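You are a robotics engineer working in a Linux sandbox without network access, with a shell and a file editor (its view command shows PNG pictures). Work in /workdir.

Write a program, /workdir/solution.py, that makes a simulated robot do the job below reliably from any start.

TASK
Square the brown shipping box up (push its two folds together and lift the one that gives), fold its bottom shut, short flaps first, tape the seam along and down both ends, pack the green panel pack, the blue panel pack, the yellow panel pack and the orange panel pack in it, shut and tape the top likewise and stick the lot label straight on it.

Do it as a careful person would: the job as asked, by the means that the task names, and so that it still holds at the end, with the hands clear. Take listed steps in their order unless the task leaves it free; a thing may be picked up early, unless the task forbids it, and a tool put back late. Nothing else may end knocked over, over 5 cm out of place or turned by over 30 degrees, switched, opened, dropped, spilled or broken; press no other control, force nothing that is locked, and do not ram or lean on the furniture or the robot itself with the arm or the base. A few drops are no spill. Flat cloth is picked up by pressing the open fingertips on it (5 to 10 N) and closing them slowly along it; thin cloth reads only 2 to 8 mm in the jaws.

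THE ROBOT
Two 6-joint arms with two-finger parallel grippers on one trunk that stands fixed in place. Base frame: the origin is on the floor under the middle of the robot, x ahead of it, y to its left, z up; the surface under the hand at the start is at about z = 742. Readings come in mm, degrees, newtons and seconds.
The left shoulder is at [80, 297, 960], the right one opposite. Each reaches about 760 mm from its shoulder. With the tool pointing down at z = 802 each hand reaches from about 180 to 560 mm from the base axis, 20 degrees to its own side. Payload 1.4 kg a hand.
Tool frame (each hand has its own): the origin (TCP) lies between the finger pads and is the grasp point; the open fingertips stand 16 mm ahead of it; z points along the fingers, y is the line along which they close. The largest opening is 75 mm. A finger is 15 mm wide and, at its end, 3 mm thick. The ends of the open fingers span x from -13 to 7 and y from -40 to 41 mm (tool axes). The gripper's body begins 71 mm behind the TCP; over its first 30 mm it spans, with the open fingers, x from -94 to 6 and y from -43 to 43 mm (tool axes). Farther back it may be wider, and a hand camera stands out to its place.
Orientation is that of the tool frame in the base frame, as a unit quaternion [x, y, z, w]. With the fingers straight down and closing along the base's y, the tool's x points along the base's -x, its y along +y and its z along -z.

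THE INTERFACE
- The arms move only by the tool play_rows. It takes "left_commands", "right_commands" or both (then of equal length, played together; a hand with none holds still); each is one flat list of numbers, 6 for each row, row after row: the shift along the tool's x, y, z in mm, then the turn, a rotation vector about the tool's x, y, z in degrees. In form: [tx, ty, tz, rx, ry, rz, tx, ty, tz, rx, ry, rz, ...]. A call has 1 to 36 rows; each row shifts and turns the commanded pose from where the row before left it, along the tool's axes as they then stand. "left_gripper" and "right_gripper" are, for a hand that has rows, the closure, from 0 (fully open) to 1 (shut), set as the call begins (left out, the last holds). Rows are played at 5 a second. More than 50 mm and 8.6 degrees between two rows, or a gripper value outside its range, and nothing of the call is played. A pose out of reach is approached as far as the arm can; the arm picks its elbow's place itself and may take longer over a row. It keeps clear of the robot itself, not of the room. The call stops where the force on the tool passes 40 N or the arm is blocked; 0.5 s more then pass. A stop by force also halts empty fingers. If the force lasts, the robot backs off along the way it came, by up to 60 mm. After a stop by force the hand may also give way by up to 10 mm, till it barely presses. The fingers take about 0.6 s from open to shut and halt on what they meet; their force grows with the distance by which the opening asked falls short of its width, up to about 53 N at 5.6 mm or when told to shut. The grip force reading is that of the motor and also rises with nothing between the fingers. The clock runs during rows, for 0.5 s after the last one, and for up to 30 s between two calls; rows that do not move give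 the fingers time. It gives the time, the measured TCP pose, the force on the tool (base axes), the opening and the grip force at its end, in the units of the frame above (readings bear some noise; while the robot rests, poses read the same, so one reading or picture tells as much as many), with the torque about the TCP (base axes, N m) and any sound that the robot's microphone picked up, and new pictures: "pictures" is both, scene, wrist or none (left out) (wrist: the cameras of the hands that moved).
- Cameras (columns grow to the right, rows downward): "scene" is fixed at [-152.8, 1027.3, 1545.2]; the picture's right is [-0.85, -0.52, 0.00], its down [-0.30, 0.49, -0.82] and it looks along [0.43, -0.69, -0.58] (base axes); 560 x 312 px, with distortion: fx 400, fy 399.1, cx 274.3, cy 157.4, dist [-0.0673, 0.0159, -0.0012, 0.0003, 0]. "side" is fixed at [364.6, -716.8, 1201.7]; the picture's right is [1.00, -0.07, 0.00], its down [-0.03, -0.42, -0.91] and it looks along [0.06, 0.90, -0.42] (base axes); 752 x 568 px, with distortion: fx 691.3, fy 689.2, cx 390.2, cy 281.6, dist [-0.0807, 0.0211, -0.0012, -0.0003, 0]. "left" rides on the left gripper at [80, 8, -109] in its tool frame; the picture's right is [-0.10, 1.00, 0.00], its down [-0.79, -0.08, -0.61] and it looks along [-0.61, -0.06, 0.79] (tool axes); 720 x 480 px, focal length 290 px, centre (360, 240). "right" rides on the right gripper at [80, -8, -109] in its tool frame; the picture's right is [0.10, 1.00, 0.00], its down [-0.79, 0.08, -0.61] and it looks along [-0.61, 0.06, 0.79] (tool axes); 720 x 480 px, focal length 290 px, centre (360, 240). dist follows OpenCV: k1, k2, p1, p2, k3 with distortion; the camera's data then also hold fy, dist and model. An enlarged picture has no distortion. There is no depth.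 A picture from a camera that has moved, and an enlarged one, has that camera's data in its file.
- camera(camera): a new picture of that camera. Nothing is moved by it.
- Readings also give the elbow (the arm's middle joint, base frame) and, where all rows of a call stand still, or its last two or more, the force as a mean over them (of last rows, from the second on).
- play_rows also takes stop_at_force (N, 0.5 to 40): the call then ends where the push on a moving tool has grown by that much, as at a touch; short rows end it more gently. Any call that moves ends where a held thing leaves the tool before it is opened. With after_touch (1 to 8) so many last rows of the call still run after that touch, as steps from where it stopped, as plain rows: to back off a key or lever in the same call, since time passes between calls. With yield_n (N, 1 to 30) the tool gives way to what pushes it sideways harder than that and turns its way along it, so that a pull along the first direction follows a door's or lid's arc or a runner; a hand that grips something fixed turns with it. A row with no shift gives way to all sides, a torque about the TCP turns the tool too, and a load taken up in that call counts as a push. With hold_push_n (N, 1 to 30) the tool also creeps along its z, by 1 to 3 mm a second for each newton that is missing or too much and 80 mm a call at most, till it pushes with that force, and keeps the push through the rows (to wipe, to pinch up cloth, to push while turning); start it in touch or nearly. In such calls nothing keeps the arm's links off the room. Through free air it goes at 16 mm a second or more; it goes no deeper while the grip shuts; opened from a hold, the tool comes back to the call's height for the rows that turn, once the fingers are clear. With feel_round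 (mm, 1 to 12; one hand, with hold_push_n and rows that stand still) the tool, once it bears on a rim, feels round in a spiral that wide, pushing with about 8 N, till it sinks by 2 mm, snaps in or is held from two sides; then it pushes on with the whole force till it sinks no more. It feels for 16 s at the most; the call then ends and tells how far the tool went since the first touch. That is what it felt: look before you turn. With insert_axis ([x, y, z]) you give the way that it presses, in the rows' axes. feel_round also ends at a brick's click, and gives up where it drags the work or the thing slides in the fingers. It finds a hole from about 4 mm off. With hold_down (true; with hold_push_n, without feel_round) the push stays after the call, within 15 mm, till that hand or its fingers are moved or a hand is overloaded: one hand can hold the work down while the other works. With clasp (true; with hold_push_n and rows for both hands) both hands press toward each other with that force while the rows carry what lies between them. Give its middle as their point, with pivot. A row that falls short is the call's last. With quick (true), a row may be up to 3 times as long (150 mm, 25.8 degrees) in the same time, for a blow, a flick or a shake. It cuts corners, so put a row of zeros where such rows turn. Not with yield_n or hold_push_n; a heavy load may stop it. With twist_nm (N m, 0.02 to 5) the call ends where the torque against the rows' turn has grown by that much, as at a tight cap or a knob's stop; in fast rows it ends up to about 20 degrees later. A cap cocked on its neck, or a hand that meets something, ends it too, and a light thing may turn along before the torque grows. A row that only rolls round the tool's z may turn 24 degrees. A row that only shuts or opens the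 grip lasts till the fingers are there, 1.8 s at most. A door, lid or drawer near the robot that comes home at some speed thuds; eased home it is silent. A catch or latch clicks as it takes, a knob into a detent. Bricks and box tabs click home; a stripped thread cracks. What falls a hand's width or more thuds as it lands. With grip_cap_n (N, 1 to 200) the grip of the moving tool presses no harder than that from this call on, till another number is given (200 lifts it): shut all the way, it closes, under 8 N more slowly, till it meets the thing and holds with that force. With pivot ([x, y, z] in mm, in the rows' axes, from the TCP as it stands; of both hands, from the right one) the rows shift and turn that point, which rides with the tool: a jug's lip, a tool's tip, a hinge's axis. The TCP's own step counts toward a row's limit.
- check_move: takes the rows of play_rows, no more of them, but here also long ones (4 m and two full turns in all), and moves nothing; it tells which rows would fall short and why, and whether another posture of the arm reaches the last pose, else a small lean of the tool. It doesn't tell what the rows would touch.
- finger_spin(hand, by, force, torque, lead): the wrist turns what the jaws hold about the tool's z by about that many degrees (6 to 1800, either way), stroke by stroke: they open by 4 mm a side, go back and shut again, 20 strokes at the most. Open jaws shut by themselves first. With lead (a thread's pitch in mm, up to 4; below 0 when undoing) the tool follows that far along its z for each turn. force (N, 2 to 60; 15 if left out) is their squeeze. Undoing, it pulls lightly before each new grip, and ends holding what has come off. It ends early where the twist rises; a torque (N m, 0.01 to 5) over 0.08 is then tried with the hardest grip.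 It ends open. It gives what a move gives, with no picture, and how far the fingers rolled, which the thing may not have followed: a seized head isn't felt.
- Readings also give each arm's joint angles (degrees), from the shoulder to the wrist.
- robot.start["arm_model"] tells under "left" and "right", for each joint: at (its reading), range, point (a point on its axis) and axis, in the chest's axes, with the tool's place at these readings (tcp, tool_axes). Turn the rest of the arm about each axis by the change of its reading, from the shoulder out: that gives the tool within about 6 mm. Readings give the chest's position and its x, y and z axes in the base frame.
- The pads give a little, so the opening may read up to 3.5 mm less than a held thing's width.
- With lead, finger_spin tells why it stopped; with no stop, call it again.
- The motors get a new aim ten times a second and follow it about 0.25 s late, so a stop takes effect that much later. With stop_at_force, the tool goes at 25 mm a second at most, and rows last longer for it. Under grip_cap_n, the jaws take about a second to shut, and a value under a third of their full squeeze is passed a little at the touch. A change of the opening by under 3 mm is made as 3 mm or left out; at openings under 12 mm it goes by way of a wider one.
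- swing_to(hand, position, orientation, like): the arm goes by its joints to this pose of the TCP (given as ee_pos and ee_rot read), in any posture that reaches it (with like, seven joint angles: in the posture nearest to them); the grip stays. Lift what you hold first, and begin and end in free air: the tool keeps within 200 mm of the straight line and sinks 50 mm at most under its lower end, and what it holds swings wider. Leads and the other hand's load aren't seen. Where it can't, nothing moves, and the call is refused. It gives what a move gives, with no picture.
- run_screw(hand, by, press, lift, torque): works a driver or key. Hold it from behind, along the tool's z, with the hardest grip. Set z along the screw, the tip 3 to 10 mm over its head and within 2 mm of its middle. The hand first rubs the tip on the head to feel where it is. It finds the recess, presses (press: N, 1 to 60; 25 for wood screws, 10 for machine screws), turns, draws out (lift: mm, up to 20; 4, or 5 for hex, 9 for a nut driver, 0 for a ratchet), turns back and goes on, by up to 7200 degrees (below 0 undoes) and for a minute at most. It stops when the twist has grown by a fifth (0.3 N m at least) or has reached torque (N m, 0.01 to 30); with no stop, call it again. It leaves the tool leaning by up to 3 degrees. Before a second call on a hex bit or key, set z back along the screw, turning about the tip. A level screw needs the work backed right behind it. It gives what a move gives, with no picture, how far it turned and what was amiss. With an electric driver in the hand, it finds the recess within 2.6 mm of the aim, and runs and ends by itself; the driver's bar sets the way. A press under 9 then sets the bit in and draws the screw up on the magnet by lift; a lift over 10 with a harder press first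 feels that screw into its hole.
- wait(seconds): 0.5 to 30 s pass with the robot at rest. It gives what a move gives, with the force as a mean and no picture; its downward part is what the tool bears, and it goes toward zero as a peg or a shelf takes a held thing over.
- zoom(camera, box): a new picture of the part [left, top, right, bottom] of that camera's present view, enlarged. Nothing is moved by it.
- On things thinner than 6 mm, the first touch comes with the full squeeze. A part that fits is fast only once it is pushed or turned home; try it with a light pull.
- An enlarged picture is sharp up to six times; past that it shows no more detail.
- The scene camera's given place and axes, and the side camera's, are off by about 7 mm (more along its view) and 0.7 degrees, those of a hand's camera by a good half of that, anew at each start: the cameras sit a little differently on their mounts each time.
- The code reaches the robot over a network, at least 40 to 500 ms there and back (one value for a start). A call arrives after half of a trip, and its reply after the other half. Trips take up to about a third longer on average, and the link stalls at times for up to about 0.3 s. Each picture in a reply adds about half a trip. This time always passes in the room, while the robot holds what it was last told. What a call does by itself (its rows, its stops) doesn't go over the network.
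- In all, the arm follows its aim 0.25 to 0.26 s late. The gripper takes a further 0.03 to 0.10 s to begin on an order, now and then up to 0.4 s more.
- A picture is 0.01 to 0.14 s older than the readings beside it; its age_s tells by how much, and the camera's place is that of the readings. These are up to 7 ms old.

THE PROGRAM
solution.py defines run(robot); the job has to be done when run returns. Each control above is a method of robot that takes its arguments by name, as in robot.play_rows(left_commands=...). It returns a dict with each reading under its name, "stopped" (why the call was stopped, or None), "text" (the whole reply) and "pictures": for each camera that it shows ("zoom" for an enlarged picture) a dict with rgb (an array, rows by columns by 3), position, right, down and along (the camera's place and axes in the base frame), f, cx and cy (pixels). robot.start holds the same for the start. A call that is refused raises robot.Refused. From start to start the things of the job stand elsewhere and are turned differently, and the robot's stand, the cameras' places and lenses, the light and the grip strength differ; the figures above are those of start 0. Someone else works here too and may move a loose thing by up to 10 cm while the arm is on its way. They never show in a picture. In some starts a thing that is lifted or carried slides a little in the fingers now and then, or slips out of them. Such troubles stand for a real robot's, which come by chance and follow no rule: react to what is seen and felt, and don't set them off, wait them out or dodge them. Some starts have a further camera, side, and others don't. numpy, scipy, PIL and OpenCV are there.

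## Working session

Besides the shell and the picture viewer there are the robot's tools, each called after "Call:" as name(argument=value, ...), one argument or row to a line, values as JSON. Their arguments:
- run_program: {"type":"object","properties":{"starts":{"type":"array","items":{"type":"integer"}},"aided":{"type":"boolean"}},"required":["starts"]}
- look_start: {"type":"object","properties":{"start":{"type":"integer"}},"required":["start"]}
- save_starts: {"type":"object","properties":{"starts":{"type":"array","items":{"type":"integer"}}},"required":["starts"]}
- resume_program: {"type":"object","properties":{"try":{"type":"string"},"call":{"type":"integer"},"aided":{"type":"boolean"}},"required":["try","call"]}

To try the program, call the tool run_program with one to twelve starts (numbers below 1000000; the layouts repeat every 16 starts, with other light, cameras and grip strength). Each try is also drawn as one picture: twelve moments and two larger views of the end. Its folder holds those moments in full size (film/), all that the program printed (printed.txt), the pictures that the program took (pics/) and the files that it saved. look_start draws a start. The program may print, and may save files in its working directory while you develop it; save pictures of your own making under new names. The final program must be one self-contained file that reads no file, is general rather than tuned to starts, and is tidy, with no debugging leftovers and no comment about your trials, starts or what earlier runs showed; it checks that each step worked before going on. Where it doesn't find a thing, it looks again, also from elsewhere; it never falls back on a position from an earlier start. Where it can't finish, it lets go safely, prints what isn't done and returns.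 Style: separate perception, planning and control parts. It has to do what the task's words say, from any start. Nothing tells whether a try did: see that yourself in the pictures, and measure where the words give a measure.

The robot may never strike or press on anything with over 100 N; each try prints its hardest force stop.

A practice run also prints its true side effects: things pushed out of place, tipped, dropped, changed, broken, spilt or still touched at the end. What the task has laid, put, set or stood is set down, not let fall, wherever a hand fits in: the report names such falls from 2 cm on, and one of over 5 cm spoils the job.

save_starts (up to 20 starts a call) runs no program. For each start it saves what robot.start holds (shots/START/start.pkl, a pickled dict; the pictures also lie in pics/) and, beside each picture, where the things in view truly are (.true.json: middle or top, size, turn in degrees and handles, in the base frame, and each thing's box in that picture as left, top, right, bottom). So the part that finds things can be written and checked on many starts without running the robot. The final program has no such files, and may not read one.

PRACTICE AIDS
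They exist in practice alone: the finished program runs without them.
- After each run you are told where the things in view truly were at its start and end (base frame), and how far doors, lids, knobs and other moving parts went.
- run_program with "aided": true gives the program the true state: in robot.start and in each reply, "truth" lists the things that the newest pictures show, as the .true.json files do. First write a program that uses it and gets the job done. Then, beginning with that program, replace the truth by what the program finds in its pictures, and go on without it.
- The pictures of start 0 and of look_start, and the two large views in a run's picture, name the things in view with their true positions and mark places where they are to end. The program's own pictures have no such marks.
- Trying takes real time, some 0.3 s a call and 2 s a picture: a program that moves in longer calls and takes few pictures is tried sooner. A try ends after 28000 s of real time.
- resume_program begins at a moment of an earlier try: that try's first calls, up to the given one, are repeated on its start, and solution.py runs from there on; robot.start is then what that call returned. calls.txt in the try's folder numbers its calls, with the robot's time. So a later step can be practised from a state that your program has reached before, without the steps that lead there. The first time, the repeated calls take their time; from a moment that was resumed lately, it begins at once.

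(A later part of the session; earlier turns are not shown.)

```bash
cd /workdir && cat dev/harness.py
```

```text
# ---------------------------------------------------------------- development harness
import pickle, time, traceback
np.set_printoptions(precision=1, suppress=True, linewidth=200)
KNOWN={0:{'left':[0.41,-0.23,-0.07,-4.66,1.24,-3.95,-18.8,-5.4,1.0,-1.3,-5.22,1.44,-0.39,0.32,0.19],
          'right':[0.46,-0.13,-0.35,3.17,1.71,-2.48,10.6,2.4,-3.6,3.74,-1.21,0.7,0.34,0.01,0]}}
class Spy:
    def __init__(s,robot):
        s.r=robot; s.start=robot.start; s.n=0; s.log=[]; s.truth={}; s.cams={}; s.mem={}; s.rig=None; s.pics=True
        if RESUME: s.n=RESUME['n']; s.truth=RESUME['truth']; s.mem=pickle.loads(RESUME['mem'])
        s.note(robot.start,'start',{})
    def note(s,r,what,kw):
        for t in r.get('truth') or []: s.truth[t['name'].replace('brown shipping ','')]=t
        s.cams.update(r.get('pictures') or {})
        e={k:v for k,v in r.items() if k!='truth'}; e.update(n=s.n,what=what,truth=dict(s.truth),args={k:v for k,v in kw.items() if 'commands' not in k})
        if not s.pics: e.pop('pictures',None)
        s.log.append(e)
    def snap(s):
        if s.rig:
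            g=s.rig; s.log[-1].update(aim={h:(p.p,p.R) for h,p in g.aim.items()},errors={h:a.errors.copy() for h,a in g.arms.items()},
                read={k:v for k,v in g.reading.items() if k not in('pictures','truth')},mem=pickle.dumps(s.mem),
                extra=({h:l and (l.pose.p,l.pose.R,l.push,l.at) for h,l in g.last.items()},{h:l and (l.weight,l.centre,l.spheres) for h,l in g.loads.items()}))
    def __getattr__(s,name):
        def f(**kw):
            s.snap(); r=getattr(s.r,name)(**kw); s.n+=1; s.note(r,name,kw)
            if r.get('stopped'): print('  STOP',s.n,r['stopped'][:110])
            m=re.search(r'[^.\n]*\b(sound|heard|click|thud|crack|rasp|tear)[^.\n]*',r.get('text',''),re.I)
            if m: print('  SOUND',s.n,m.group(0)[:120])
            return r
        return f
    def save(s): s.snap(); pickle.dump(s.log,open('log.pkl','wb'))
class Dev(Rig):
    def __init__(s,spy):
        if RESUME: spy.start=RESUME['read']
        Rig.__init__(s,spy); spy.rig=s; s.T=spy.truth; s.mem=spy.mem
        if RESUME:
            s.aim={h:Pose(*p) for h,p in RESUME['aim'].items()}
            for h in HANDS: s.arms[h].errors=np.array(RESUME['errors'][h])
            if RESUME.get('extra'):
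                s.last={h:l and Step(Pose(*l[:2]),*l[2:]) for h,l in RESUME['extra'][0].items()}; s.loads={h:l and Load(*l) for h,l in RESUME['extra'][1].items()}
    def known(s,k=0):
        for h in HANDS: s.arms[h].errors=np.array(KNOWN[k][h],float)
    def play(s,commands,grips=None,**o):
        for h,ps in commands.items():
            qs=[s.arms[h].inverse(p) for p in ps]
            ms=[min((q-JOINT_RANGE[:,0]).min(),(JOINT_RANGE[:,1]-q).min(),sp/2) for q,sp in qs]; k=int(np.argmin(ms))
            if ms[k]<0: print('  UNREACH',h,k,len(ps),ps[k].p,qs[k][0],round(ms[k],1))
            if ms[k]<-4 and type(s.robot.r).__name__!='Mock': raise Failure('unreachable')
        return Rig.play(s,commands,grips,**o)
    def jump(s,grips=None,**routes):
        return s.sweep({h:[s.angles_for(h,p)[0] for p in (r if isinstance(r,(list,tuple)) else [r])] for h,r in routes.items()},grips)
    def cam(s,c='side'): return s.robot.camera(camera=c)['pictures'][c]
    def zoom_at(s,c,p,half):
        if c in HANDS:
            v=s.look(c); (u,w),z=v.project(p); cam=s.robot.cams[c]
        else:
            cam=s.robot.cams[c] if c in s.robot.cams else s.cam(c)
            d=np.asarray(p,float)-cam['position']; z=d@cam['along']; u,w=cam['cx']+cam['f']*(d@cam['right'])/z,cam['cy']+cam['f']*(d@cam['down'])/z
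        r=cam['f']*half/z; H,W=cam['rgb'].shape[:2]; h=r*H/W
        return s.robot.zoom(camera=c,box=[int(x) for x in(max(0,u-r),max(0,w-h),min(W,u+r),min(H,w+h))])
    def show(s,tag='',hands=HANDS):
        o=f'[{s.robot.n}] t={s.reading["time"]} {tag}'
        for h in hands: o+=f' | {h[0]} {s.tool(h).p} lag{s.target(h).p-s.tool(h).p} F{s.force(h)} w{s.opening(h)}'
        print(o)
    def state(s,tag=''):
        short=lambda k:''.join(w[0].upper() if w in('top','bottom') else w[0] for w in k.split()[1:] if w!='flap')
        b=s.T['box']
        print(f'   [{s.robot.n}]',tag,' '.join(f"{short(k)}{t['now']:.0f}" for k,t in sorted(s.T.items(),key=lambda kt:short(kt[0])[::-1]) if 'now' in t and k.startswith('box')),b['centre'],b['yaw'],b['tilt'])
    def blocks(s,*skip):
        out=[Block(Pose((s.mem.get('card',640)+95,100,885),turn(EY,31)),(12,460,340))]
        for k,t in s.T.items():
            if k.startswith('box') or 'size' not in t or 'centre' not in t or any(w in k for w in skip): continue
            out.append(Block(flat_pose(t['centre'],t['yaw']),t['size']))
        return out
    def flat(s):
        t=s.T['box']; return flat_pose((*t['centre'][:2],742),t['yaw'])
def tip(p,R,off=(0,0,16)): return Pose(np.asarray(p,float)-R@np.array(off,float),R)
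def lean(toward,angle,x):
    """tool pointing down, its tip leaning toward `toward` by angle"""
    return axes(-EZ*cosd(angle)+unit(toward)*sind(angle),x)
def run(robot):
    spy=Spy(robot)
    try: main(Dev(spy))
    except Exception as e: print('EXC',repr(e),[f'{f.name}:{f.lineno}' for f in traceback.extract_tb(e.__traceback__)][-5:])
    finally: spy.save()
def clasp(h,C,f,pitch,al=30,half=110,sg=1):
    a=np.cross(EZ,f); n=-SIDE[h]*a; d=f*sind(pitch)+EZ*cosd(pitch)
    return tip(C-n*half,axes(n*cosd(al)+d*sind(al),sg*d),(-10 if sg>0 else 5,0,16))
def both(fn): return {h:fn(h) for h in HANDS}
def calibrate(g):
    unknown=[Block(Pose((615,0,885),turn(EY,31)),(12,1460,340)),Block(Pose((500,0,790)),(700,1400,100))]
    P=np.array(CALIBRATION_POSTURES,float); views=[]
    for h in sorted(HANDS,key=lambda h:-SIDE[h]*g.tool(h).p[1]): g.travel(h,g.arms[h].forward(P[0]),unknown,grip=0)
    for q in P:
        g.sweep({h:[q] for h in HANDS}); g.play({h:[g.aim[h]] for h in HANDS},pictures='wrist')
        views+=[View(g.reading['pictures'][h],g.arms[h],g.angles(h),75) for h in HANDS]
    t=time.process_time(); pts,ok=calibrate_arms(g.arms,views)
    print('cal',ok,len(pts),round(time.process_time()-t,1))
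    for h in HANDS: print(h,np.round(g.arms[h].errors,2).tolist())
    return pts
def gun_pose(t): return flat_pose(t['handles'][0],t['yaw'])
def gun_work(contact,travel,phi):
    """gun frame with the roller centre at `contact`, nose down and swung by phi toward the travel"""
    t=unit(travel); X=-EZ*cosd(phi)+t*sind(phi); Y=-t*cosd(phi)-EZ*sind(phi)
    R=np.column_stack([X,Y,np.cross(X,Y)]); return Pose(np.asarray(contact,float)-R@vec(231,-32,0),R)
def gunrep(g,tag,held):
    t=g.T.get('red tape gun',dict(centre=0,yaw=0,tilt=0)); G=g.tool('right')@held.inv()
    print(f'   [{g.robot.n}]',tag,'gun',t['centre'],t['yaw'],t['tilt'],t.get('handles'),'expected',G@(93,18,0),G.p,[k for k in g.T if 'tape' in k and 'gun' not in k])
def gun_load(held):
    sp=np.array([(x,0,0,18) for x in(-35,-5,25,55)]+[(131+30*cosd(a),26+30*sind(a),z,24) for a in range(0,360,60) for z in(-8,8)]+[(x,y,z,16) for x,y in((200,-10),(232,-28)) for z in(-16,0,16)],float)
    sp[:,:3]=held.inv()@sp[:,:3]
    return Load(4.4,held.inv()@(102,15,-2),sp)
def cl(h,C,f,pitch,half,F,al,sg=1):
    n=-SIDE[h]*np.cross(EZ,f); d=f*sind(pitch)+EZ*cosd(pitch); at=vec(-8 if sg>0 else 5,0,16)
    return Step(tip(C-n*half,axes(n*cosd(al)+d*sind(al),sg*d),at),n*F,at)
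def stand(g):
    """standing box from the truth: origin on the mat under its middle, x = u (right), y = v (far)"""
    t=g.T['box']; c=np.array(t['centre']); u=level(t['yaw']); u*=-np.sign(u[1]); v=np.cross(EZ,u)
    side=1 if t['centre'][2]>830 else -1
    return flat_pose((*(c+side*76.5*v)[:2],742),heading(u))
def truebox(g,expect=None):
    if expect is not None and type(g.robot.r).__name__=='Mock': return expect
    g.cam(); T=g.T; c=(np.array(T['box left wall']['centre'])+T['box right wall']['centre'])/2
    u=level(T['box']['yaw']); u*=-np.sign(u[1]); return flat_pose((c[0],c[1],c[2]+51),heading(u))
def straddle(B,h,a,theta=0,p=17,r=45,dz=0,F=0,lam=70,w=30):
    """inner fingertip on the short flap at angle a, fingers astride the far long flap, rolled by theta"""
    u,v=B.R[:,0],B.R[:,1]; n=SIDE[h]*u
    R=turn(u,theta)@lean(n,lam,-n); at=vec(5,-np.sign(R[:,1]@turn(u,theta)@v)*(w/2+1.5),16)
    P=B.p-n*111.5+v*(76.5-p)+EZ*(dz-4)+r*(EZ*cosd(a)+n*sind(a))+2*(EZ*sind(a)-n*cosd(a))
    return Step(tip(P,R,at),F*(n*cosd(a)-EZ*sind(a)),at)
def longflap(B,h,a,r=58,F=0,s=0):
    u,v=B.R[:,0],B.R[:,1]; n=SIDE[h]*u; w=-SIDE[h]*v; at=vec(5,0,16); m=w*cosd(a)-EZ*sind(a)
    return Step(tip(B.p-w*76.5-n*s+r*(EZ*cosd(a)+w*sind(a))-m*(2+5*cosd(a)),lean(n,52,-n),at),F*m,at)
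def shortflap(B,h,a,r=45,F=0,ln=None,v0=0):
    u,v=B.R[:,0],B.R[:,1]; n=SIDE[h]*u; at=vec(5,0,16); m=n*cosd(a)-EZ*sind(a)
    ln=np.interp(a,(0,90,130,165),(55,35,22,10)) if ln is None else ln
    return Step(tip(B.p-n*111.5-EZ*4+v*v0+r*(EZ*cosd(a)+n*sind(a))-m*2,lean(n,ln,-n),at),F*m,at)
HELD=Pose((45,-1,0),turn(EZ,180)@DOWN); ROLLER=HELD.inv()@vec(231,-32,0)
def fetch_gun(g,box,G=flat_pose((361,-359,769),6)):
    held=Pose((15,-1,0),DOWN)
    g.travel('right',(G@held).moved(EZ*80),g.blocks()+[box],grip=0)
    g.move('right',G@held,step=15); g.settle({'right':G@held}); g.grip('right',1); g.loads['right']=gun_load(held)
    g.shift('right',EZ*50,step=8)
    G=flat_pose((330,-540,769),45)
    g.move('right',(G@held).moved(EZ*50),step=20); g.move('right',(G@held).moved(EZ*1),step=8); g.loads['right']=None; g.shift('right',EZ*0); g.grip('right',.3); g.shift('right',EZ*90); g.look('right')
    G=gun_pose(g.T['red tape gun']) if 'red tape gun' in g.T else G; held=HELD
    g.travel('right',(G@held).moved(EZ*80),g.blocks()+[box],grip=0)
    g.move('right',G@held,step=15); g.settle({'right':G@held}); g.grip('right',1); g.loads['right']=gun_load(held)
    g.shift('right',EZ*50,step=8); g.shift('right',EZ*130,step=15); g.look('right'); gunrep(g,'lifted',held)
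def holdflaps(B,s,dz=0,F=0,ln=15):
    u=B.R[:,0]; at=vec(0,0,16)
    return Step(tip(B.p+u*s+EZ*(dz+2),lean(u,ln,-u),at),-EZ*F,at)
def taperep(g,B,tag,half=110):
    T=g.tool('right'); G=T@HELD.inv(); r=B.inv()@(T@ROLLER); t=-B.R[:,0]
    g.zoom_at('side',T@ROLLER,half)
    print(f'[{g.robot.n}]',tag,'roller',r,'phi',round(np.degrees(np.arcsin(G.R[:,0]@t)),1),'F',g.force('right'),g.force('left'),[(k,t) for k,t in g.T.items() if 'tape' in k and 'gun' not in k]); g.state()
def gunstep(B,s,z,phi,push=(0,0,0)): return Step(gun_work(B@(s,0,z),-B.R[:,0],phi)@HELD,B.R@vec(*push),ROLLER)
def cage(B,h,out=0,F=0,z=-30,ln=48,w=50):
    s=SIDE[h]; d=B.R@unit((s,-s,0)); at=vec(-13,0,16)
    return Step(tip(B@(-s*113,s*78,z)+d*(w/2-out),lean(d,ln,-d),at),d*F,at)
def pblend(A,B,k): return [A.blend(B,x) for x in np.arange(1,k+1)/k]
def sidehold(B,s,dz=0,F=0,w=52,ln=55,yaw=0):
    d=turn(EZ,yaw)@-B.R[:,1]; at=vec(5,0,16)
    return Step(tip(B@(s,w,2+dz),lean(d,ln,-d),at),-EZ*F,at)
TIP_CORNERS=np.array([(x,y,16) for x in(-11,5) for y in(-2.5,2.5)],float)
def touch(point,n,R,F=0,out=0):
    at=TIP_CORNERS[np.argmax(TIP_CORNERS@(n@R))]; mid=vec(-3,0,16)
    return Step(tip(point-n*(out+(at-mid)@(n@R)),R,mid),n*F,mid)
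def rate(g,h,steps,blocks,touched=None,opening=0,floor=-99,spheres=None):
    body=g.body(h,opening); space=Space(blocks,spheres); score=30
    for k,st in enumerate(steps):
        score=min(score,3*g.angles_for(h,st)[1])
        if score<=floor: break
        sp=body.spheres(g.arms[h].angles_for(st.pose)[0]); gaps=space.gaps(sp)
        if touched: gaps=np.minimum(gaps,Space([touched[k]]).gaps(sp)+np.maximum(0,25-.3*np.linalg.norm(sp[:,:3]-st.pose@st.at,axis=1)))
        score=min(score,gaps.min())
    return score
def best(options,rating):
    top,choice=-999,None
    for o in options:
        r=rating(o,top)
        if r>top: top,choice=r,o
    return choice,top
def attitudes(n):
    side=np.cross(EZ,n)
    return [axes(-EZ+n*np.tan(np.radians(a))+side*np.tan(np.radians(b)),turn(EZ,c)@-n) for a in(50,35,20) for b in(0,20,-20,35,-35,50,-50) for c in(0,45,-45,90,-90,135,-135,180)]
def turn_box(g,B,yaw,top=55):
    d=wrap(yaw-heading(B.R[:,0]),180); way=np.sign(d); P=[B.turned(EZ,d*k,B.p) for k in np.linspace(0,1,7)]
    solid=[Block(Pose(p.p-EZ*50,p.R),(226,156,100)) for p in P]; paths={}
    for h in HANDS:
        s=SIDE[h]; T=lambda p,R,F=0,out=0:touch(p@(-s*113,-s*way*55,-25),s*p.R[:,0],R,F,out)
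        R,sc=best(attitudes(s*P[3].R[:,0]),lambda R,f:rate(g,h,[T(p,R) for p in P[::3]],g.blocks(),solid[::3],floor=f)); print(h,round(sc),R[:,2]*10,R[:,0]*10)
        g.travel(h,T(B,R,0,40).pose,g.blocks()+[Block(Pose(B.p+EZ*(top/2-50),B.R),(230,160,100+top))],grip=1)
        paths[h]=[T(B,R)]+[T(p,R,1.5) for p in P]+[T(P[-1],R),T(P[-1],R,0,40)]
    g.follow(paths,step=12)
def park_gun(g,box,G=flat_pose((330,-540,769),45)):
    g.travel('right',(G@HELD).moved(EZ*70),g.blocks('gun')+[box])
    g.move('right',(G@HELD).moved(EZ*1),step=8); g.loads['right']=None; g.shift('right',EZ*0); g.grip('right',.3); g.shift('right',EZ*90); g.look('right')
    print('gun',g.T['red tape gun'])
def roll_path(C,f,x1,y1,p0,way,dims,off,lift=15):
    """dims = (near, far, below, above) extents about C; off = (along f, up) clasp offset"""
    corners=np.array([(a,b) for a in(-dims[0],dims[1]) for b in(-dims[2],dims[3])],float)
    def at(th,lift=lift,half=113,F=6,al=14):
        t=way*th; drop=-(corners[:,1]*cosd(t)-corners[:,0]*sind(t)).min()
        c=vec(C[0]+(x1-C[0])*th/90,C[1]+(y1-C[1])*th/90,742+drop+lift)+off[0]*(f*cosd(t)-EZ*sind(t))+off[1]*(EZ*cosd(t)+f*sind(t))
        return both(lambda h:cl(h,c,f,p0+t,half,F,al))
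    return at
def pin(h,C,f,pitch,spin,half=113,F=0,al=13):
    """closed fingertip on the end wall; `spin` is the direction of the tool's x about the box's long axis, as a pitch"""
    n=-SIDE[h]*np.cross(EZ,f); D=lambda p:f*sind(p)+EZ*cosd(p)
    return touch(C-n*half,n,axes(n*cosd(al)+D(pitch)*sind(al),D(spin)),F)
def upright(g,expect=None):
    """upright box, frame at the rim"""
    return truebox(g,expect)
def pack_load():
    return Load(.8,(0,0,16),np.array([(x,y,z,14) for x in(-28,0,28) for y in(-10,10) for z in(10,23)],float))
def slide(g,B,to,z=-28):
    box=Block(Pose(B.p-EZ*25,B.R),(230,160,160)); P=[B.blend(to,k) for k in np.linspace(0,1,5)]; paths={}
    for h in HANDS:
        T=lambda p,o,half=113,F=0:pin(h,p.p+EZ*z,p.R[:,1],*o,half,F,14)
        o,sc=best([(p,s) for p in range(130,221,15) for s in range(-180,180,30)],lambda o,f:rate(g,h,[T(P[0],o,135),T(P[0],o,113,6),T(P[-1],o,113,6),T(P[-1],o,135)],g.blocks('pack'),floor=f)); print(h,o,round(sc))
        g.travel(h,T(B,o,135).pose,g.blocks('pack')+[box],grip=1)
        paths[h]=[T(B,o)]+[T(p,o,113,6) for p in P]+[T(to,o),T(to,o,135)]
    g.follow(paths,step=8)
def tape(g,B,skip='gun'):
    W=lambda *a:gunstep(B,*a); H=lambda *a:holdflaps(B,-60,*a,30); blocks=g.blocks('gun',skip)
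    def rep(tag):
        G=g.tool('right')@HELD.inv(); r=B.inv()@(g.tool('right')@ROLLER)
        print(f'[{g.robot.n}]',tag,'roller',r,'phi',round(np.degrees(np.arcsin(-G.R[:,0]@B.R[:,0])),1),'F',g.force('right')@B.R,g.force('left')@B.R)
    shut=Block(Pose(B.p-EZ*88,B.R),(226,156,176))
    swept=np.vstack([g.body('right').spheres(g.arms['right'].angles_for(W(*a).pose)[0]) for a in ((45,14,5),(0,14,-5),(-30,14,-12),(-60,14,-20),(-108,14,-38),(-125,-48,-48),(-150,60,-20))])
    S=lambda o,F=0,out=0:touch(B@(o[0],56,1.5),-EZ,o[1],F,out)
    o,sc=best([(s,R) for s in(0,40,-40) for R in attitudes(-B.R[:,1])+attitudes(B.R[:,0])],lambda o,f:rate(g,'left',[S(o,10),S(o,0,25)],blocks,[shut]*2,floor=f,spheres=swept)); print('left',sc,o[0],o[1][:,2]*10,o[1][:,0]*10)
    g.move('left',H(45,0),H(30,11),H(0,11),step=8,rest=2); g.grip('left',.6); g.cam(); g.state('held')
    g.travel('right',W(150,-55,10).pose,blocks+[shut])
    g.move('right',W(125,-55,10),W(125,-55,10,(-5.5,0,0)),step=8,rest=2); rep('press')
    g.move('right',W(125,-12,10,(-5.5,0,0)),W(125,-12,10),step=8); rep('up')
    g.move('right',W(126,10,10),W(118,17,10),W(102,14,10),W(102,14,10,(0,0,-6.5)),step=8,rest=1); rep('corner')
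    g.move('right',W(45,14,5,(0,0,-6.5)),step=8,rest=1); rep('top'); g.cam(); g.state()
    g.move('left',H(0,0),H(30,0),step=12)
    g.travel('left',S(o,0,25).pose,blocks+[shut],grip=1); g.move('left',S(o),S(o,14),step=8)
    g.move('right',W(0,14,-5,(0,0,-6.5)),W(-60,14,-20,(0,0,-6.5)),W(-101,14,-38,(0,0,-6.5)),W(-101,14,-38),step=8); rep('end'); g.cam(); g.state()
    g.move('right',W(-118,16,-44),W(-128,6,-48),W(-125,-12,-48),W(-125,-12,-48,(5.5,0,0)),step=8,rest=1); rep('edge')
    g.move('right',W(-125,-55,-48,(5.5,0,0)),step=8,rest=1); rep('down'); g.cam(); g.state()
    for phi in (-40,-34,-28,-22):
        g.move('right',W(-125,-55,phi,(4,0,0)),step=8,rest=1); rep('cut')
        if 'snap' in g.reading['text']: break
    g.move('right',W(-125,-55,phi),W(-150,-50,-35),step=8,rest=1); rep('away')
    g.move('right',W(-150,60,-20),step=12); g.move('left',S(o),S(o,0,40),step=12)
    g.travel('left',Pose((300,420,960),DOWN),blocks+[shut]); g.zoom_at('scene',B@(-60,0,-20),220); g.zoom_at('side',B@(0,0,0),170); g.state()
def attitudes2(n):
    side=np.cross(EZ,n)
    return [axes(-EZ+n*np.tan(np.radians(a))+side*np.tan(np.radians(b)),turn(EZ,c)@-n) for a in(45,30,10) for b in(0,25,-25,45,-45) for c in(0,45,-45,90,-90,135,-135,180)]
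def turn_box(g,B,to,top=55,F=1.0,skip='-'):
    way=np.sign(wrap(heading(to.R[:,0])-heading(B.R[:,0]),180)); P=[B.blend(to,k) for k in np.linspace(0,1,7)]
    solid=[Block(Pose(p.p-EZ*50,p.R),(226,156,100)) for p in P]; paths={}; blocks=g.blocks(skip)
    for h in HANDS:
        s=SIDE[h]; T=lambda p,R,F=0,out=0:touch(p@(-s*80,s*way*78,-25),-s*way*p.R[:,1],R,F,out)
        R,sc=best(attitudes2(-s*way*P[3].R[:,1]),lambda R,f:rate(g,h,[T(p,R) for p in P[::3]],blocks,solid[::3],floor=f)); print(h,round(sc),R[:,2]*10,R[:,0]*10)
        g.travel(h,T(B,R,0,25).pose,blocks+[Block(Pose(B.p+EZ*(top/2-50),B.R),(230,160,100+top))],grip=1)
        paths[h]=[T(B,R)]+[T(p,R,F) for p in P]+[T(P[-1],R),T(P[-1],R,0,25)]
    g.follow(paths,step=12)
def label_grip(L,psi,tilt,sg):
    d=L.R@vec(sind(psi),cosd(psi),0); z=d*cosd(tilt)-EZ*sind(tilt)
    return Pose(L@(-np.interp(psi,(-45,45),(-18,18)),-34,0)-z*8,axes(z,sg*np.cross(EZ,d)))
def labrep(g,tag,p,half=90):
    g.zoom_at('side',p,half); t=g.T['lot label']; g.show(tag,['left']); print('    label',t['centre'],t['yaw'],t['tilt'],t['foot_top_z'])
```

```bash
cd /workdir && for f in e10 e16 e21 e22 e28 e29; do echo "=== $f"; cat dev/$f.py; done; ls dev; ls runs/060_start17 runs/059_start0 start0/pics shots/116 shots/116/pics
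```

```text
=== e10
def main(g):
    calibrate(g)
    g.cam('scene'); B=g.flat(); O=B.p; u,v=B.R[:,0],B.R[:,1]
    Rl=turn(u,12)@lean(u,45,-v)
    R=lambda t: lean(-u,t,-v)
    g.travel('left',tip(O-u*125+EZ*100,Rl),g.blocks(),grip=1); g.travel('right',tip(O+u*272+EZ*120,R(25)),g.blocks(),grip=1)
    g.follow({'left':[tip(O-u*125+EZ*25,Rl)],'right':[tip(O+u*272+EZ*25,R(25))]})
    g.move('left',tip(O-u*125-EZ*15,Rl),step=5,stop_at_force=4)
    g.move('right',tip(O+u*272-EZ*15,R(25)),step=5,stop_at_force=4)
    z={h:(g.tool(h)@(0,0,16))[2]-742 for h in HANDS}; print('tip z',z)
    for h in HANDS: g.arms[h].errors[8]-=np.clip(z[h],-4,3)
    g.follow({'left':[tip(O-u*110+EZ*0,Rl)],'right':[tip(O+u*245+EZ*1,R(25))]},step=4); g.show('pinch')
    H=O+u*110+EZ*3
    def arc(a,r=135,s=0): return tip(H+u*s+r*(u*cosd(a)+EZ*sind(a)),R(25+min(a,90)/6))
    g.move('right',*[arc(x) for x in np.arange(2.5,80.1,2.5)]); g.cam('scene'); g.state()
    S=100
    g.follow({'left':[tip(O+u*(S-110)+EZ*3,Rl)],'right':[arc(80,135,S)]},step=8)
    g.move('right',*[arc(x,135,S) for x in np.arange(82.5,105.1,2.5)],arc(105,122,S))
    g.shift('left',-u*25+EZ*10,step=6); g.jump(left=Pose((330,330,920),turn(u,12)@DOWN))
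    g.move('right',*[arc(x,120,S) for x in np.arange(108,150.1,3)]); g.cam('scene'); g.state()
    g.move('right',arc(135,150,S),*[arc(x,165,S) for x in np.arange(130,104,-5)],arc(100,185,S),step=8)
    g.shift('right',u*60+EZ*20); g.cam('scene'); g.state('free')
    cl=lambda h,C,f,p,half: clasp(h,C,f,p,38,half,-1)
    B=g.flat(); u,v=B.R[:,0],B.R[:,1]; C=B.p+EZ*80
    tube=Block(flat_pose(C,heading(u)),(245,255,158))
    for h in HANDS: g.travel(h,cl(h,C+EZ*20,v,140,140),g.blocks()+[tube],grip=0)
    go=lambda d,half,**k: g.follow(both(lambda h:[cl(h,C+d,v,140,half)]),**k)
    go(0*v,125,step=8); go(0*v,95,step=4,rest=3); g.show('clasp')
    go(EZ*30,95,step=4); g.cam('scene'); g.state('lift'); g.show()
    go(0*v,95,step=4); go(0*v,130,step=6)
=== e16
def main(g):
    B=g.flat(); u,v=B.R[:,0],B.R[:,1]; C=B.p+EZ*77
    tube=Block(flat_pose(C,heading(u)),(245,255,158))
    for h in HANDS: g.travel(h,cl(h,C+EZ*30,v,140,140,0,35).pose,g.blocks()+[tube],grip=0)
    C=C+EZ*18
    g.follow(both(lambda h:[cl(h,C,v,140,x,F,35) for x,F in((125,0),(113,0),(113,3))]),step=5)
    C=vec(C[0],0,C[2]); v=level(0)
    g.follow(both(lambda h:[cl(h,C,v,140,113,3,35)]),step=6,spin=2); g.cam(); g.state('aligned')
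    g.follow(both(lambda h:[cl(h,C,v,140,118,0,35),cl(h,C,v,112,118,0,14),cl(h,C,v,112,113,0,14),cl(h,C,v,112,113,6,14)]),step=6,spin=4,rest=2); g.cam(); g.state('clasped'); g.show()
    def at(th,lift,half=113,F=6):
        c=vec(C[0]+(400-C[0])*th/90,0,742+125.5*sind(th)+78*cosd(th)+lift)+17*(EZ*cosd(th)+v*sind(th))
        return both(lambda h:cl(h,c,v,112+th,half,F,14))
    path=[at(0,15)]+[at(t,15) for t in range(5,91,5)]
    g.follow(both(lambda h:[p[h] for p in path[:10]]),step=12); g.cam(); g.state('45'); g.show()
    g.follow(both(lambda h:[p[h] for p in path[10:]]),step=12); g.cam(); g.state('90'); g.show()
    g.follow(both(lambda h:[at(90,0)[h]]),step=4); g.cam(); g.state('down'); g.show()
    g.follow(both(lambda h:[at(90,0,113,0)[h],at(90,0,135,0)[h]]),step=6); g.cam(); g.state('free')
    print(g.T['box'],g.T.get('box inside'))
=== e21
def main(g):
    B=truebox(g); u,v=B.R[:,0],B.R[:,1]; print(B.p,heading(u))
    g.follow(both(lambda h:[cl(h,B.p-EZ*30,v,185,150,0,20),shortflap(B,h,-30,55)]),both(lambda h:1))
    a0=-10
    for top in (130,145,160):
        g.follow(both(lambda h:[shortflap(B,h,a,F=np.clip((a-a0-10)/5,0,4.5)) for a in list(range(a0,top,10))+[top]]),step=10,rest=2); g.cam(); g.state(f'at {top}'); g.show()
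        a0=45
        g.follow(both(lambda h:[shortflap(B,h,a) for a in range(top-10,a0,-10)]+[shortflap(B,h,a0,60),shortflap(B,h,0,110)]),step=14); g.cam(); g.state('back')
        B=truebox(g)
        g.follow(both(lambda h:[longflap(B,h,-15,100,s=70),longflap(B,h,-15,58)]))
        g.follow(both(lambda h:[longflap(B,h,a,F=np.clip(a/3,0,5)) for a in range(-5,26,5)]),step=8,rest=2); g.cam(); g.state('long 25'); g.show()
        if g.T['box front bottom flap']['now']>18: break
        g.follow(both(lambda h:[longflap(B,h,-15,58),longflap(B,h,-15,100,s=70),shortflap(B,h,0,110),shortflap(B,h,a0,60)]))
    else: return
    g.follow(both(lambda h:[longflap(B,h,a,F=5) for a in range(30,91,10)]),step=8,rest=2); g.cam(); g.state('long 90'); g.show()
    g.follow(both(lambda h:[longflap(B,h,a,F=max(0,a-48)/9) for a in range(80,29,-10)]+[longflap(B,h,30,110,s=40)]),step=10); g.cam(); g.state('released')
=== e22
def main(g):
    B=truebox(g); u,v=B.R[:,0],B.R[:,1]; print(B.p,heading(u))
    for top in (150,154,158,162):
        g.follow(both(lambda h:[longflap(B,h,-15,100,s=70),longflap(B,h,-15,58)]))
        g.follow(both(lambda h:[longflap(B,h,a,F=np.clip(a/2,0,7)) for a in range(-5,41,5)]),step=8,rest=2); g.cam(); g.state('long 40'); g.show()
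        if g.T['box front bottom flap']['now']>33: break
        g.follow(both(lambda h:[longflap(B,h,-15,58),longflap(B,h,-15,100,s=70),shortflap(B,h,0,110),shortflap(B,h,55,60)]))
        B=truebox(g)
        g.follow(both(lambda h:[shortflap(B,h,a,F=np.clip((a-65)/8,0,4.5)) for a in list(range(60,top,10))+[top]]),step=12,rest=2); g.cam(); g.state(f'at {top}')
        g.follow(both(lambda h:[shortflap(B,h,a) for a in range(top-10,55,-10)]+[shortflap(B,h,55,60),shortflap(B,h,0,110)]),step=14); g.cam(); g.state('back')
        B=truebox(g)
    else: return
    g.follow(both(lambda h:[longflap(B,h,a,F=7) for a in range(50,91,10)]),step=8,rest=2); g.cam(); g.state('long 90'); g.show()
    g.follow(both(lambda h:[longflap(B,h,a,F=max(0,a-48)/7) for a in range(80,29,-10)]+[longflap(B,h,30,100,s=70)]),step=10); g.cam(); g.state('released')
=== e28
def main(g):
    B=truebox(g); v=B.R[:,1]; shut=Block(Pose(B.p-EZ*88,B.R),(226,156,176)); C=B.p-EZ*82
    go=lambda path,**k:g.follow(both(lambda h:[p[h] for p in path]),**k)
    def at(t,z,half=113,F=6):
        k=t/180; f=level(heading(v)*(1-k)); return both(lambda h:pin(h,vec(C[0]+(400-C[0])*k,C[1]*(1-k),z),f,128+52*k,118+t*.96,half,F,15))
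    for h in HANDS: g.travel(h,at(0,C[2],140,0)[h].pose,g.blocks()+[shut],grip=1)
    go([at(0,C[2],120,0),at(0,C[2],113,0),at(0,C[2])],step=6,rest=2); g.cam(); g.state('clasped'); g.show()
    go([at(0,C[2]+20)]+[at(t,min(C[2]+20+t,880)) for t in range(0,61,6)],step=8); g.cam(); g.state('60'); g.show()
    go([at(t,880) for t in range(66,121,6)],step=12); g.cam(); g.state('120'); g.show()
    go([at(t,min(880,845+180-t)) for t in range(126,181,6)],step=12); g.cam(); g.state('180'); g.show()
    go([at(180,742+82-3)],step=4); g.cam(); g.state('down'); g.show()
    go([at(180,821,113,0),at(180,821,135,0)],step=6); g.cam(); g.state('free'); print(g.T['box left wall']['centre'],g.T['box right wall']['centre'])
=== e29
def main(g):
    B=flat_pose((399,0,844),-90.5); u,v=B.R[:,0],B.R[:,1]; box=Block(Pose(B.p-EZ*12,B.R),(230,160,180))
    for h in HANDS: g.travel(h,Pose((300,400*SIDE[h],960),DOWN),g.blocks()+[box],grip=0)
    for name,h,(a,b,z) in(('green','left',(0,30,0)),('blue','left',(0,-30,0)),('yellow','right',(-12,30,40)),('orange','right',(-12,-30,40))):
        t=g.T[name+' panel pack']; P=flat_pose(t['centre'],t['yaw'])
        G=max((Pose((*P.p[:2],776),axes(-EZ,s*P.R[:,0])) for s in(1,-1)),key=lambda G:rate(g,h,[Step(G)],g.blocks(name)+[box],opening=66))
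        g.travel(h,G.moved(EZ*60),g.blocks()+[box],grip=.1); g.move(h,G,step=12); g.settle({h:G}); g.grip(h,1,5,grip_cap_n=12); g.show('grip',[h]); print(g.reading[h+'_grasp_force'])
        g.loads[h]=pack_load(); g.shift(h,EZ*70,step=15); g.look(h)
        n=SIDE[h]*u; at=lambda z,l=0:Pose((*(B@(a,b,0))[:2],z),lean(n+v*.6,l,-n))
        g.travel(h,at(970,20),g.blocks(name)+[box])
        Z=742+8+36+z
        g.move(h,at(860,4),step=12); g.settle({h:at(860,4)}); g.cam(); g.show('in',[h])
        g.move(h,at(Z+8),step=8); g.cam(); g.show('low',[h]);  g.move(h,at(Z-2),step=4); g.show('down',[h]); g.look(h)
        g.loads[h]=None; g.grip(h,1-54/75); g.show('open',[h]); g.move(h,at(860,4),at(970,20),step=15); g.look(h); g.state(); print(g.T[name+' panel pack'])
        if name in('blue','orange'): g.travel(h,Pose((300,400*SIDE[h],960),DOWN),g.blocks()+[box])
cal1.py
e1.py
e10.py
e11.py
e12.py
e13.py
e14.py
e15.py
e16.py
e17.py
e18.py
e19.py
e2.py
e20.py
e21.py
e22.py
e23.py
e24.py
e25.py
e26.py
e27.py
e28.py
e29.py
e3.py
e30.py
e31.py
e32.py
e33.py
e34.py
e35.py
e36.py
e37.py
e38.py
e39.py
e4.py
e40.py
e5.py
e6.py
e7.py
e8.py
e9.py
harness.py
lib0.py
runs/059_start0:
calls.txt
film.png
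log.pkl
printed.txt
solution.py

runs/060_start17:
calls.txt
film.png
log.pkl
printed.txt
solution.py

shots/116:
pics
start.pkl

shots/116/pics:
000_left.json
000_left.png
000_left.true.json
000_right.json
000_right.png
000_right.true.json
000_scene.json
000_scene.png
000_scene.true.json
000_side.json
000_side.png
000_side.true.json

start0/pics:
000_left.json
000_left.png
000_right.json
000_right.png
000_scene.json
000_scene.png
000_side.json
000_side.png
```

```bash
cd /workdir && for f in e30 e31 e32 e33 e34 e35 e36 e38 e39 e40; do echo "=== $f"; cat dev/$f.py; done
```

```text
=== e30
def main(g):
    B=flat_pose((394,1,844),-91); u,v=B.R[:,0],B.R[:,1]; box=Block(Pose(B.p-EZ*12,B.R),(230,160,180))
    for h in HANDS[::-1]: g.travel(h,shortflap(B,h,-30,60).pose,g.blocks('pack')+[box],grip=1)
    V={'left':28,'right':0}; S=lambda h,a,r=45,F=0,ln=None:shortflap(B,h,a,r,F,ln,V[h])
    g.follow(both(lambda h:[S(h,a,F=np.clip(a/5,0,4.5)) for a in range(-10,91,10)]),step=10); g.cam(); g.state('90')
    g.move('left',S('left',96,40,5,19),S('left',96,40,14,19),step=8); g.cam(); g.state('held'); g.show()
    g.move('right',*[S('right',a,F=4.5) for a in range(100,161,10)],step=10,rest=2); g.cam(); g.state('160'); g.show()
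    g.move('right',*[S('right',a) for a in range(150,55,-10)],S('right',55,60),S('right',0,110),step=14); g.cam(); g.state('back')
    L=lambda h,a,r=58,F=0,s=35:longflap(B,h,a,r,F,s)
    g.move('right',L('right',-15,100,s=70),L('right',-15))
    g.move('right',*[L('right',a,F=np.clip(a/2,0,7)) for a in range(-5,41,5)],step=8,rest=2); g.cam(); g.state('near 40'); g.show()
    g.move('right',*[L('right',a,F=7) for a in range(50,91,10)],step=8,rest=2); g.cam(); g.state('near 90'); g.show()
    g.move('left',S('left',90,40,0,19),S('left',60,80,0,30),S('left',10,120),step=12)
    H=lambda F:Step(tip(B@(70,-25,2),lean(-u,19,u),(5,0,16)),-EZ*F,(5,0,16))
    g.move('right',H(8),H(16),step=8); g.cam(); g.state('hold'); g.show()
    g.move('left',L('left',-15,100,s=70),L('left',-15))
    g.move('left',*[L('left',a,F=np.clip(a/2,0,7)) for a in range(-5,91,5)],step=10,rest=2); g.cam(); g.state('far 90'); g.show()
    g.move('right',H(8),L('right',90,F=7),step=8)
    g.follow(both(lambda h:[L(h,a,F=max(0,a-48)/7) for a in range(80,29,-10)]+[L(h,30,100,s=70)]),step=10); g.cam(); g.state('released')
=== e31
def main(g):
    B=flat_pose((394,1,844),-91); u,v=B.R[:,0],B.R[:,1]
    V={'left':28,'right':0}; S=lambda h,a,r=45,F=0,ln=None:shortflap(B,h,a,r,F,ln,V[h])
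    g.move('left',S('left',96,40,0,25),S('left',96,60,0,30),S('left',96,60,19,30),step=8); g.cam(); g.state('held'); g.show()
    L=lambda h,a,r=58,F=0,s=12:longflap(B,h,a,r,F,s)
    g.move('right',L('right',-15,100,s=70),L('right',-15))
    g.move('right',*[L('right',a,F=np.clip(a/2,0,8.5)) for a in range(-5,41,5)],step=8,rest=2); g.cam(); g.state('near 40'); g.show()
    g.move('right',*[L('right',a,F=8.5) for a in range(50,91,10)],L('right',90,50,19),step=8,rest=2); g.cam(); g.state('near 90'); g.show()
    g.move('left',S('left',90,60,0,30),S('left',60,80,0,30),S('left',10,120),step=12)
    g.move('left',L('left',-15,100,s=70),L('left',-15))
    g.move('left',*[L('left',a,F=np.clip(a/2,0,8.5)) for a in range(-5,41,5)],step=10,rest=2); g.cam(); g.state('far 40'); g.show()
    g.move('left',*[L('left',a,F=8.5) for a in range(50,91,10)],step=10,rest=2); g.cam(); g.state('far 90'); g.show()
    g.move('right',L('right',90,F=7),step=8)
    g.follow(both(lambda h:[L(h,a,F=max(0,a-48)/7) for a in range(80,29,-10)]+[L(h,30,100,s=70)]),step=10); g.cam(); g.state('released')
=== e32
def main(g):
    B=flat_pose((394,1,844),-91); u,v=B.R[:,0],B.R[:,1]
    V={'left':28,'right':0}; S=lambda h,a,r=45,F=0,ln=None:shortflap(B,h,a,r,F,ln,V[h])
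    L=lambda h,a,r=58,F=0,s=12:longflap(B,h,a,r,F,s)
    g.move('right',L('right',90,28,19),step=8)
    g.move('left',S('left',90,60,0,30),S('left',60,80,0,30),S('left',10,120),step=12)
    g.move('left',L('left',-15,100,s=70),L('left',-15))
    g.move('left',*[L('left',a,55,F=np.clip(a/2,0,7.5)) for a in range(-5,41,5)],step=10,rest=2); g.cam(); g.state('far 40'); g.show()
    g.move('left',*[L('left',a,55,F=7.5) for a in range(50,91,10)],step=10,rest=2); g.cam(); g.state('far 90'); g.show()
    g.move('right',L('right',90,F=7),step=8)
    g.follow(both(lambda h:[L(h,a,F=max(0,a-48)/7) for a in range(80,29,-10)]+[L(h,30,100,s=70)]),step=10); g.cam(); g.state('released')
    B=truebox(g,B); turn_box(g,B,-42); B=truebox(g,flat_pose(B.p,-40)); print(B.p,heading(B.R[:,0])); g.state('turned')
    box=Block(Pose(B.p-EZ*25,B.R),(230,160,160))
    G=flat_pose((325,-542,769),44); held=HELD
    g.travel('left',holdflaps(B,-60,75,0,30).pose,g.blocks('pack')+[box],grip=0)
    g.travel('right',(G@held).moved(EZ*80),g.blocks('pack')+[box],grip=0)
    g.move('right',G@held,step=15); g.settle({'right':G@held}); g.grip('right',1,grip_cap_n=200); g.loads['right']=gun_load(held)
    g.shift('right',EZ*50,step=8); g.shift('right',EZ*130,step=15); g.look('right'); gunrep(g,'lifted',held)
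=== e33
def main(g):
    B=flat_pose((394,1,844),-91); to=flat_pose((410,-50,844),-88)
    slide(g,B,to); B=truebox(g,to); print(B.p,heading(B.R[:,0])); g.state('slid')
    to=flat_pose(B.p,-55); turn_box(g,B,to,skip='pack'); B=truebox(g,to); print(B.p,heading(B.R[:,0])); g.state('turned')
    box=Block(Pose(B.p-EZ*25,B.R),(230,160,160))
    G=flat_pose((325,-542,769),44); held=HELD
    g.travel('left',holdflaps(B,-60,75,0,30).pose,g.blocks('pack')+[box],grip=0)
    g.travel('right',(G@held).moved(EZ*80),g.blocks('pack')+[box],grip=0)
    g.move('right',G@held,step=15); g.settle({'right':G@held}); g.grip('right',1,grip_cap_n=200); g.loads['right']=gun_load(held)
    g.shift('right',EZ*50,step=8); g.shift('right',EZ*130,step=15); g.look('right'); gunrep(g,'lifted',held)
    tape(g,B,'pack')
=== e34
def main(g):
    g.robot.pics=False
    g.jump(left=Pose((300,480,980),DOWN)); g.jump(right=Pose((330,-250,930),DOWN))
    rnd=np.random.default_rng(1); arm=g.arms['right']; body=g.body('right',0); sp=Space([]); out=[]
    while len(out)<(500 if type(g.robot.r).__name__!='Mock' else 3):
        q=rnd.uniform([-50,-30,115,-70,15,-115],[95,70,174,86,165,115])
        p=arm.forward(q)
        if p.p[2]>1000 or p.p[0]<150 or sp.clearance(body,q)<-15: continue
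        if np.abs(arm.inverse(p)[0]-q).max()>1: continue
        q0=g.asked('right'); ps=[g.aim['right']]+[arm.forward(q0+(q-q0)*k) for k in np.arange(1,9)/8]
        rows=[float(x) for a,b in zip(ps,ps[1:]) for s in [a.inv()@b] for x in(*s.p,*to_rotvec(s.R))]
        try: r=g.robot.r.check_move(right_commands=rows); out.append((q0,q,r.get('text','')))
        except Exception as e: out.append((q0,q,'REFUSED '+str(e)))
    pickle.dump(out,open('chk.pkl','wb'))
    for o in out[:6]: print(o[1],o[2][:400])
=== e35
def main(g):
    B=flat_pose((406,-41.5,844),-56)
    box=Block(Pose(B.p-EZ*25,B.R),(230,160,160))
    g.aim['right']=g.read_pose('right'); g.last['right']=None
    g.shift('right',vec(-10,-30,20)); g.show('a'); print(g.asked('right'),g.angles('right'))
    g.resync('right'); g.show('resync'); print(g.asked('right'),g.angles('right')); print(g.reading['text'][-300:])
    g.travel('left',holdflaps(B,-60,75,0,30).pose,g.blocks('pack')+[box],grip=0)
    G=flat_pose((325,-542,769),44); held=HELD
    g.travel('right',(G@held).moved(EZ*80),g.blocks('pack')+[box],grip=0); g.show('over'); print(g.asked('right'),g.angles('right'))
    g.resync('right'); g.show('resync'); print(g.asked('right'),g.angles('right'))
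    g.move('right',G@held,step=15); g.settle({'right':G@held}); g.grip('right',1,grip_cap_n=200); g.loads['right']=gun_load(held)
    g.shift('right',EZ*50,step=8); g.shift('right',EZ*130,step=15); g.look('right'); gunrep(g,'lifted',held)
    tape(g,B,'pack')
=== e36
def main(g):
    B=flat_pose((406,-41.5,844),-56); shut=Block(Pose(B.p-EZ*50,B.R),(230,160,104))
    park_gun(g,shut)
    G=gun_pose(g.T['red tape gun']) if type(g.robot.r).__name__!='Mock' else flat_pose((325,-542,769),44); held=Pose((15,-1,0),DOWN)
    g.travel('right',(G@held).moved(EZ*80),g.blocks('pack')+[shut],grip=0)
    g.move('right',G@held,step=15); g.settle({'right':G@held}); g.grip('right',1); g.loads['right']=gun_load(held); g.shift('right',EZ*50,step=8)
    G=flat_pose((361,-359,769),6)
    g.move('right',(G@held).moved(EZ*50),step=20); g.move('right',(G@held).moved(EZ*1),step=8); g.loads['right']=None; g.shift('right',EZ*0); g.grip('right',.3); g.shift('right',EZ*90); g.look('right')
    print(g.T['red tape gun'])
    L=flat_pose((397,425,815),-84); Y=L.R[:,1]
    g.travel('left',Pose(L.p+EZ*70-Y*60,axes(-EZ,-Y)),g.blocks('pack')+[shut],grip=0); g.zoom_at('left',L.p,80)
    g.travel('left',Pose(L.p+EZ*0-Y*110+L.R[:,0]*40,axes(-EZ+Y*.8,-Y)),g.blocks('pack')+[shut],grip=0); g.zoom_at('left',L.p-Y*25,70)
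    g.zoom_at('side',L.p,70); g.zoom_at('scene',L.p,80)
    g.travel('left',Pose((430,130,960),axes(-EZ+EX,-EX)),g.blocks('pack')+[shut],grip=0); g.zoom_at('left',vec(700,60,860),200)
=== e38
def main(g):
    B=flat_pose((406,-41.5,846),-56); shut=Block(Pose(B.p-EZ*52,B.R),(230,160,104)); blocks=g.blocks('pack')+[shut]
    L=flat_pose((397,425,815),-84); Y=L.R[:,1]; P=label_grip(L,45,15,-1); z=P.R[:,2]
    g.travel('right',Pose((330,-330,950),DOWN),blocks)
    g.travel('left',P.moved(-z*45),blocks,grip=1-22/75); g.settle({'left':P.moved(-z*45)}); labrep(g,'before',L.p); g.look('left')
    g.move('left',P,step=8); g.settle({'left':P}); labrep(g,'in',L.p); g.look('left')
    g.grip('left',1); labrep(g,'shut',L.p); print(g.reading['left_grasp_force'])
    g.move('left',P.moved(-Y*15+EZ*10),step=4); labrep(g,'peel1',L.p)
    g.move('left',P.moved(-Y*25+EZ*35),step=5); labrep(g,'peel2',L.p)
    g.move('left',P.moved(-Y*25+EZ*100),step=10); labrep(g,'up',L.p+EZ*80,120); g.look('left')
    g.zoom_at('scene',L.p+EZ*90,100)
=== e39
def main(g):
    B=flat_pose((406,-41.5,847),-56); shut=Block(Pose(B.p-EZ*52,B.R),(230,160,104)); blocks=g.blocks('pack','lot')
    G=lambda L,dz=0,t=18:label_grip(L,45,t,-1).moved(EZ*dz)
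    L,sc=best([B@flat_pose((0,v,0),a) for v in(45,-45) for a in(90,-90)],lambda L,f:rate(g,'left',[Step(G(L,5)),Step(G(L,50))],blocks)); print(sc,L.p,heading(L.R[:,1]))
    g.travel('right',Pose((300,-480,950),DOWN),blocks+[shut])
    g.loads['left']=Load(0,(0,0,0),np.array([(0,0,50,50.)]))
    g.travel('left',G(L,70),blocks+[shut]); g.loads['left']=None
    g.move('left',G(L,36),step=8); g.settle({'left':G(L,36)}); labrep(g,'over',L.p)
    for dz in(22,12,4): g.move('left',G(L,dz),step=4); labrep(g,f'dz {dz}',L.p)
    left=g.body('left').spheres(g.angles('left'))
    T=lambda R,x,y,F=0,out=0:touch(L@(x,y,0),-EZ,R,F,out)
    R,sc=best(attitudes(-L.R[:,1]),lambda R,f:rate(g,'right',[T(R,0,25),T(R,0,25,0,40)],blocks,[shut]*2,floor=f,spheres=left)); print(sc,R[:,2])
    g.travel('right',T(R,0,25,0,40).pose,blocks+[shut],grip=1); g.move('right',T(R,0,25),T(R,0,25,6),step=8,rest=2); labrep(g,'pressed',L.p); g.zoom_at('right',L.p,80)
    g.grip('left',1-8/75); labrep(g,'open',L.p)
    z=G(L).R[:,2]; back=-unit(z*(1,1,0))
    g.move('left',G(L,4).moved(back*15),step=4); labrep(g,'back15',L.p)
    g.move('left',G(L,4).moved(back*45),G(L,40).moved(back*60),step=8); labrep(g,'back45',L.p)
    g.travel('left',Pose((300,300,950),DOWN),blocks+[shut])
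    g.move('right',T(R,0,-30,6),T(R,0,-30),T(R,0,-30,0,50),step=8); labrep(g,'wiped',L.p); g.zoom_at('right',L.p,120)
=== e40
SURVEY=[[-24,17,82,80,91,-8],[-15,10,89,58,86,-4],[25,14,83,59,92,10],[32,22,76,82,89,12]]
def main(g):
    calibrate(g)
    for q in np.array(SURVEY,float):
        g.sweep({h:[q] for h in HANDS}); g.play({h:[g.aim[h]] for h in HANDS},pictures='wrist')
```

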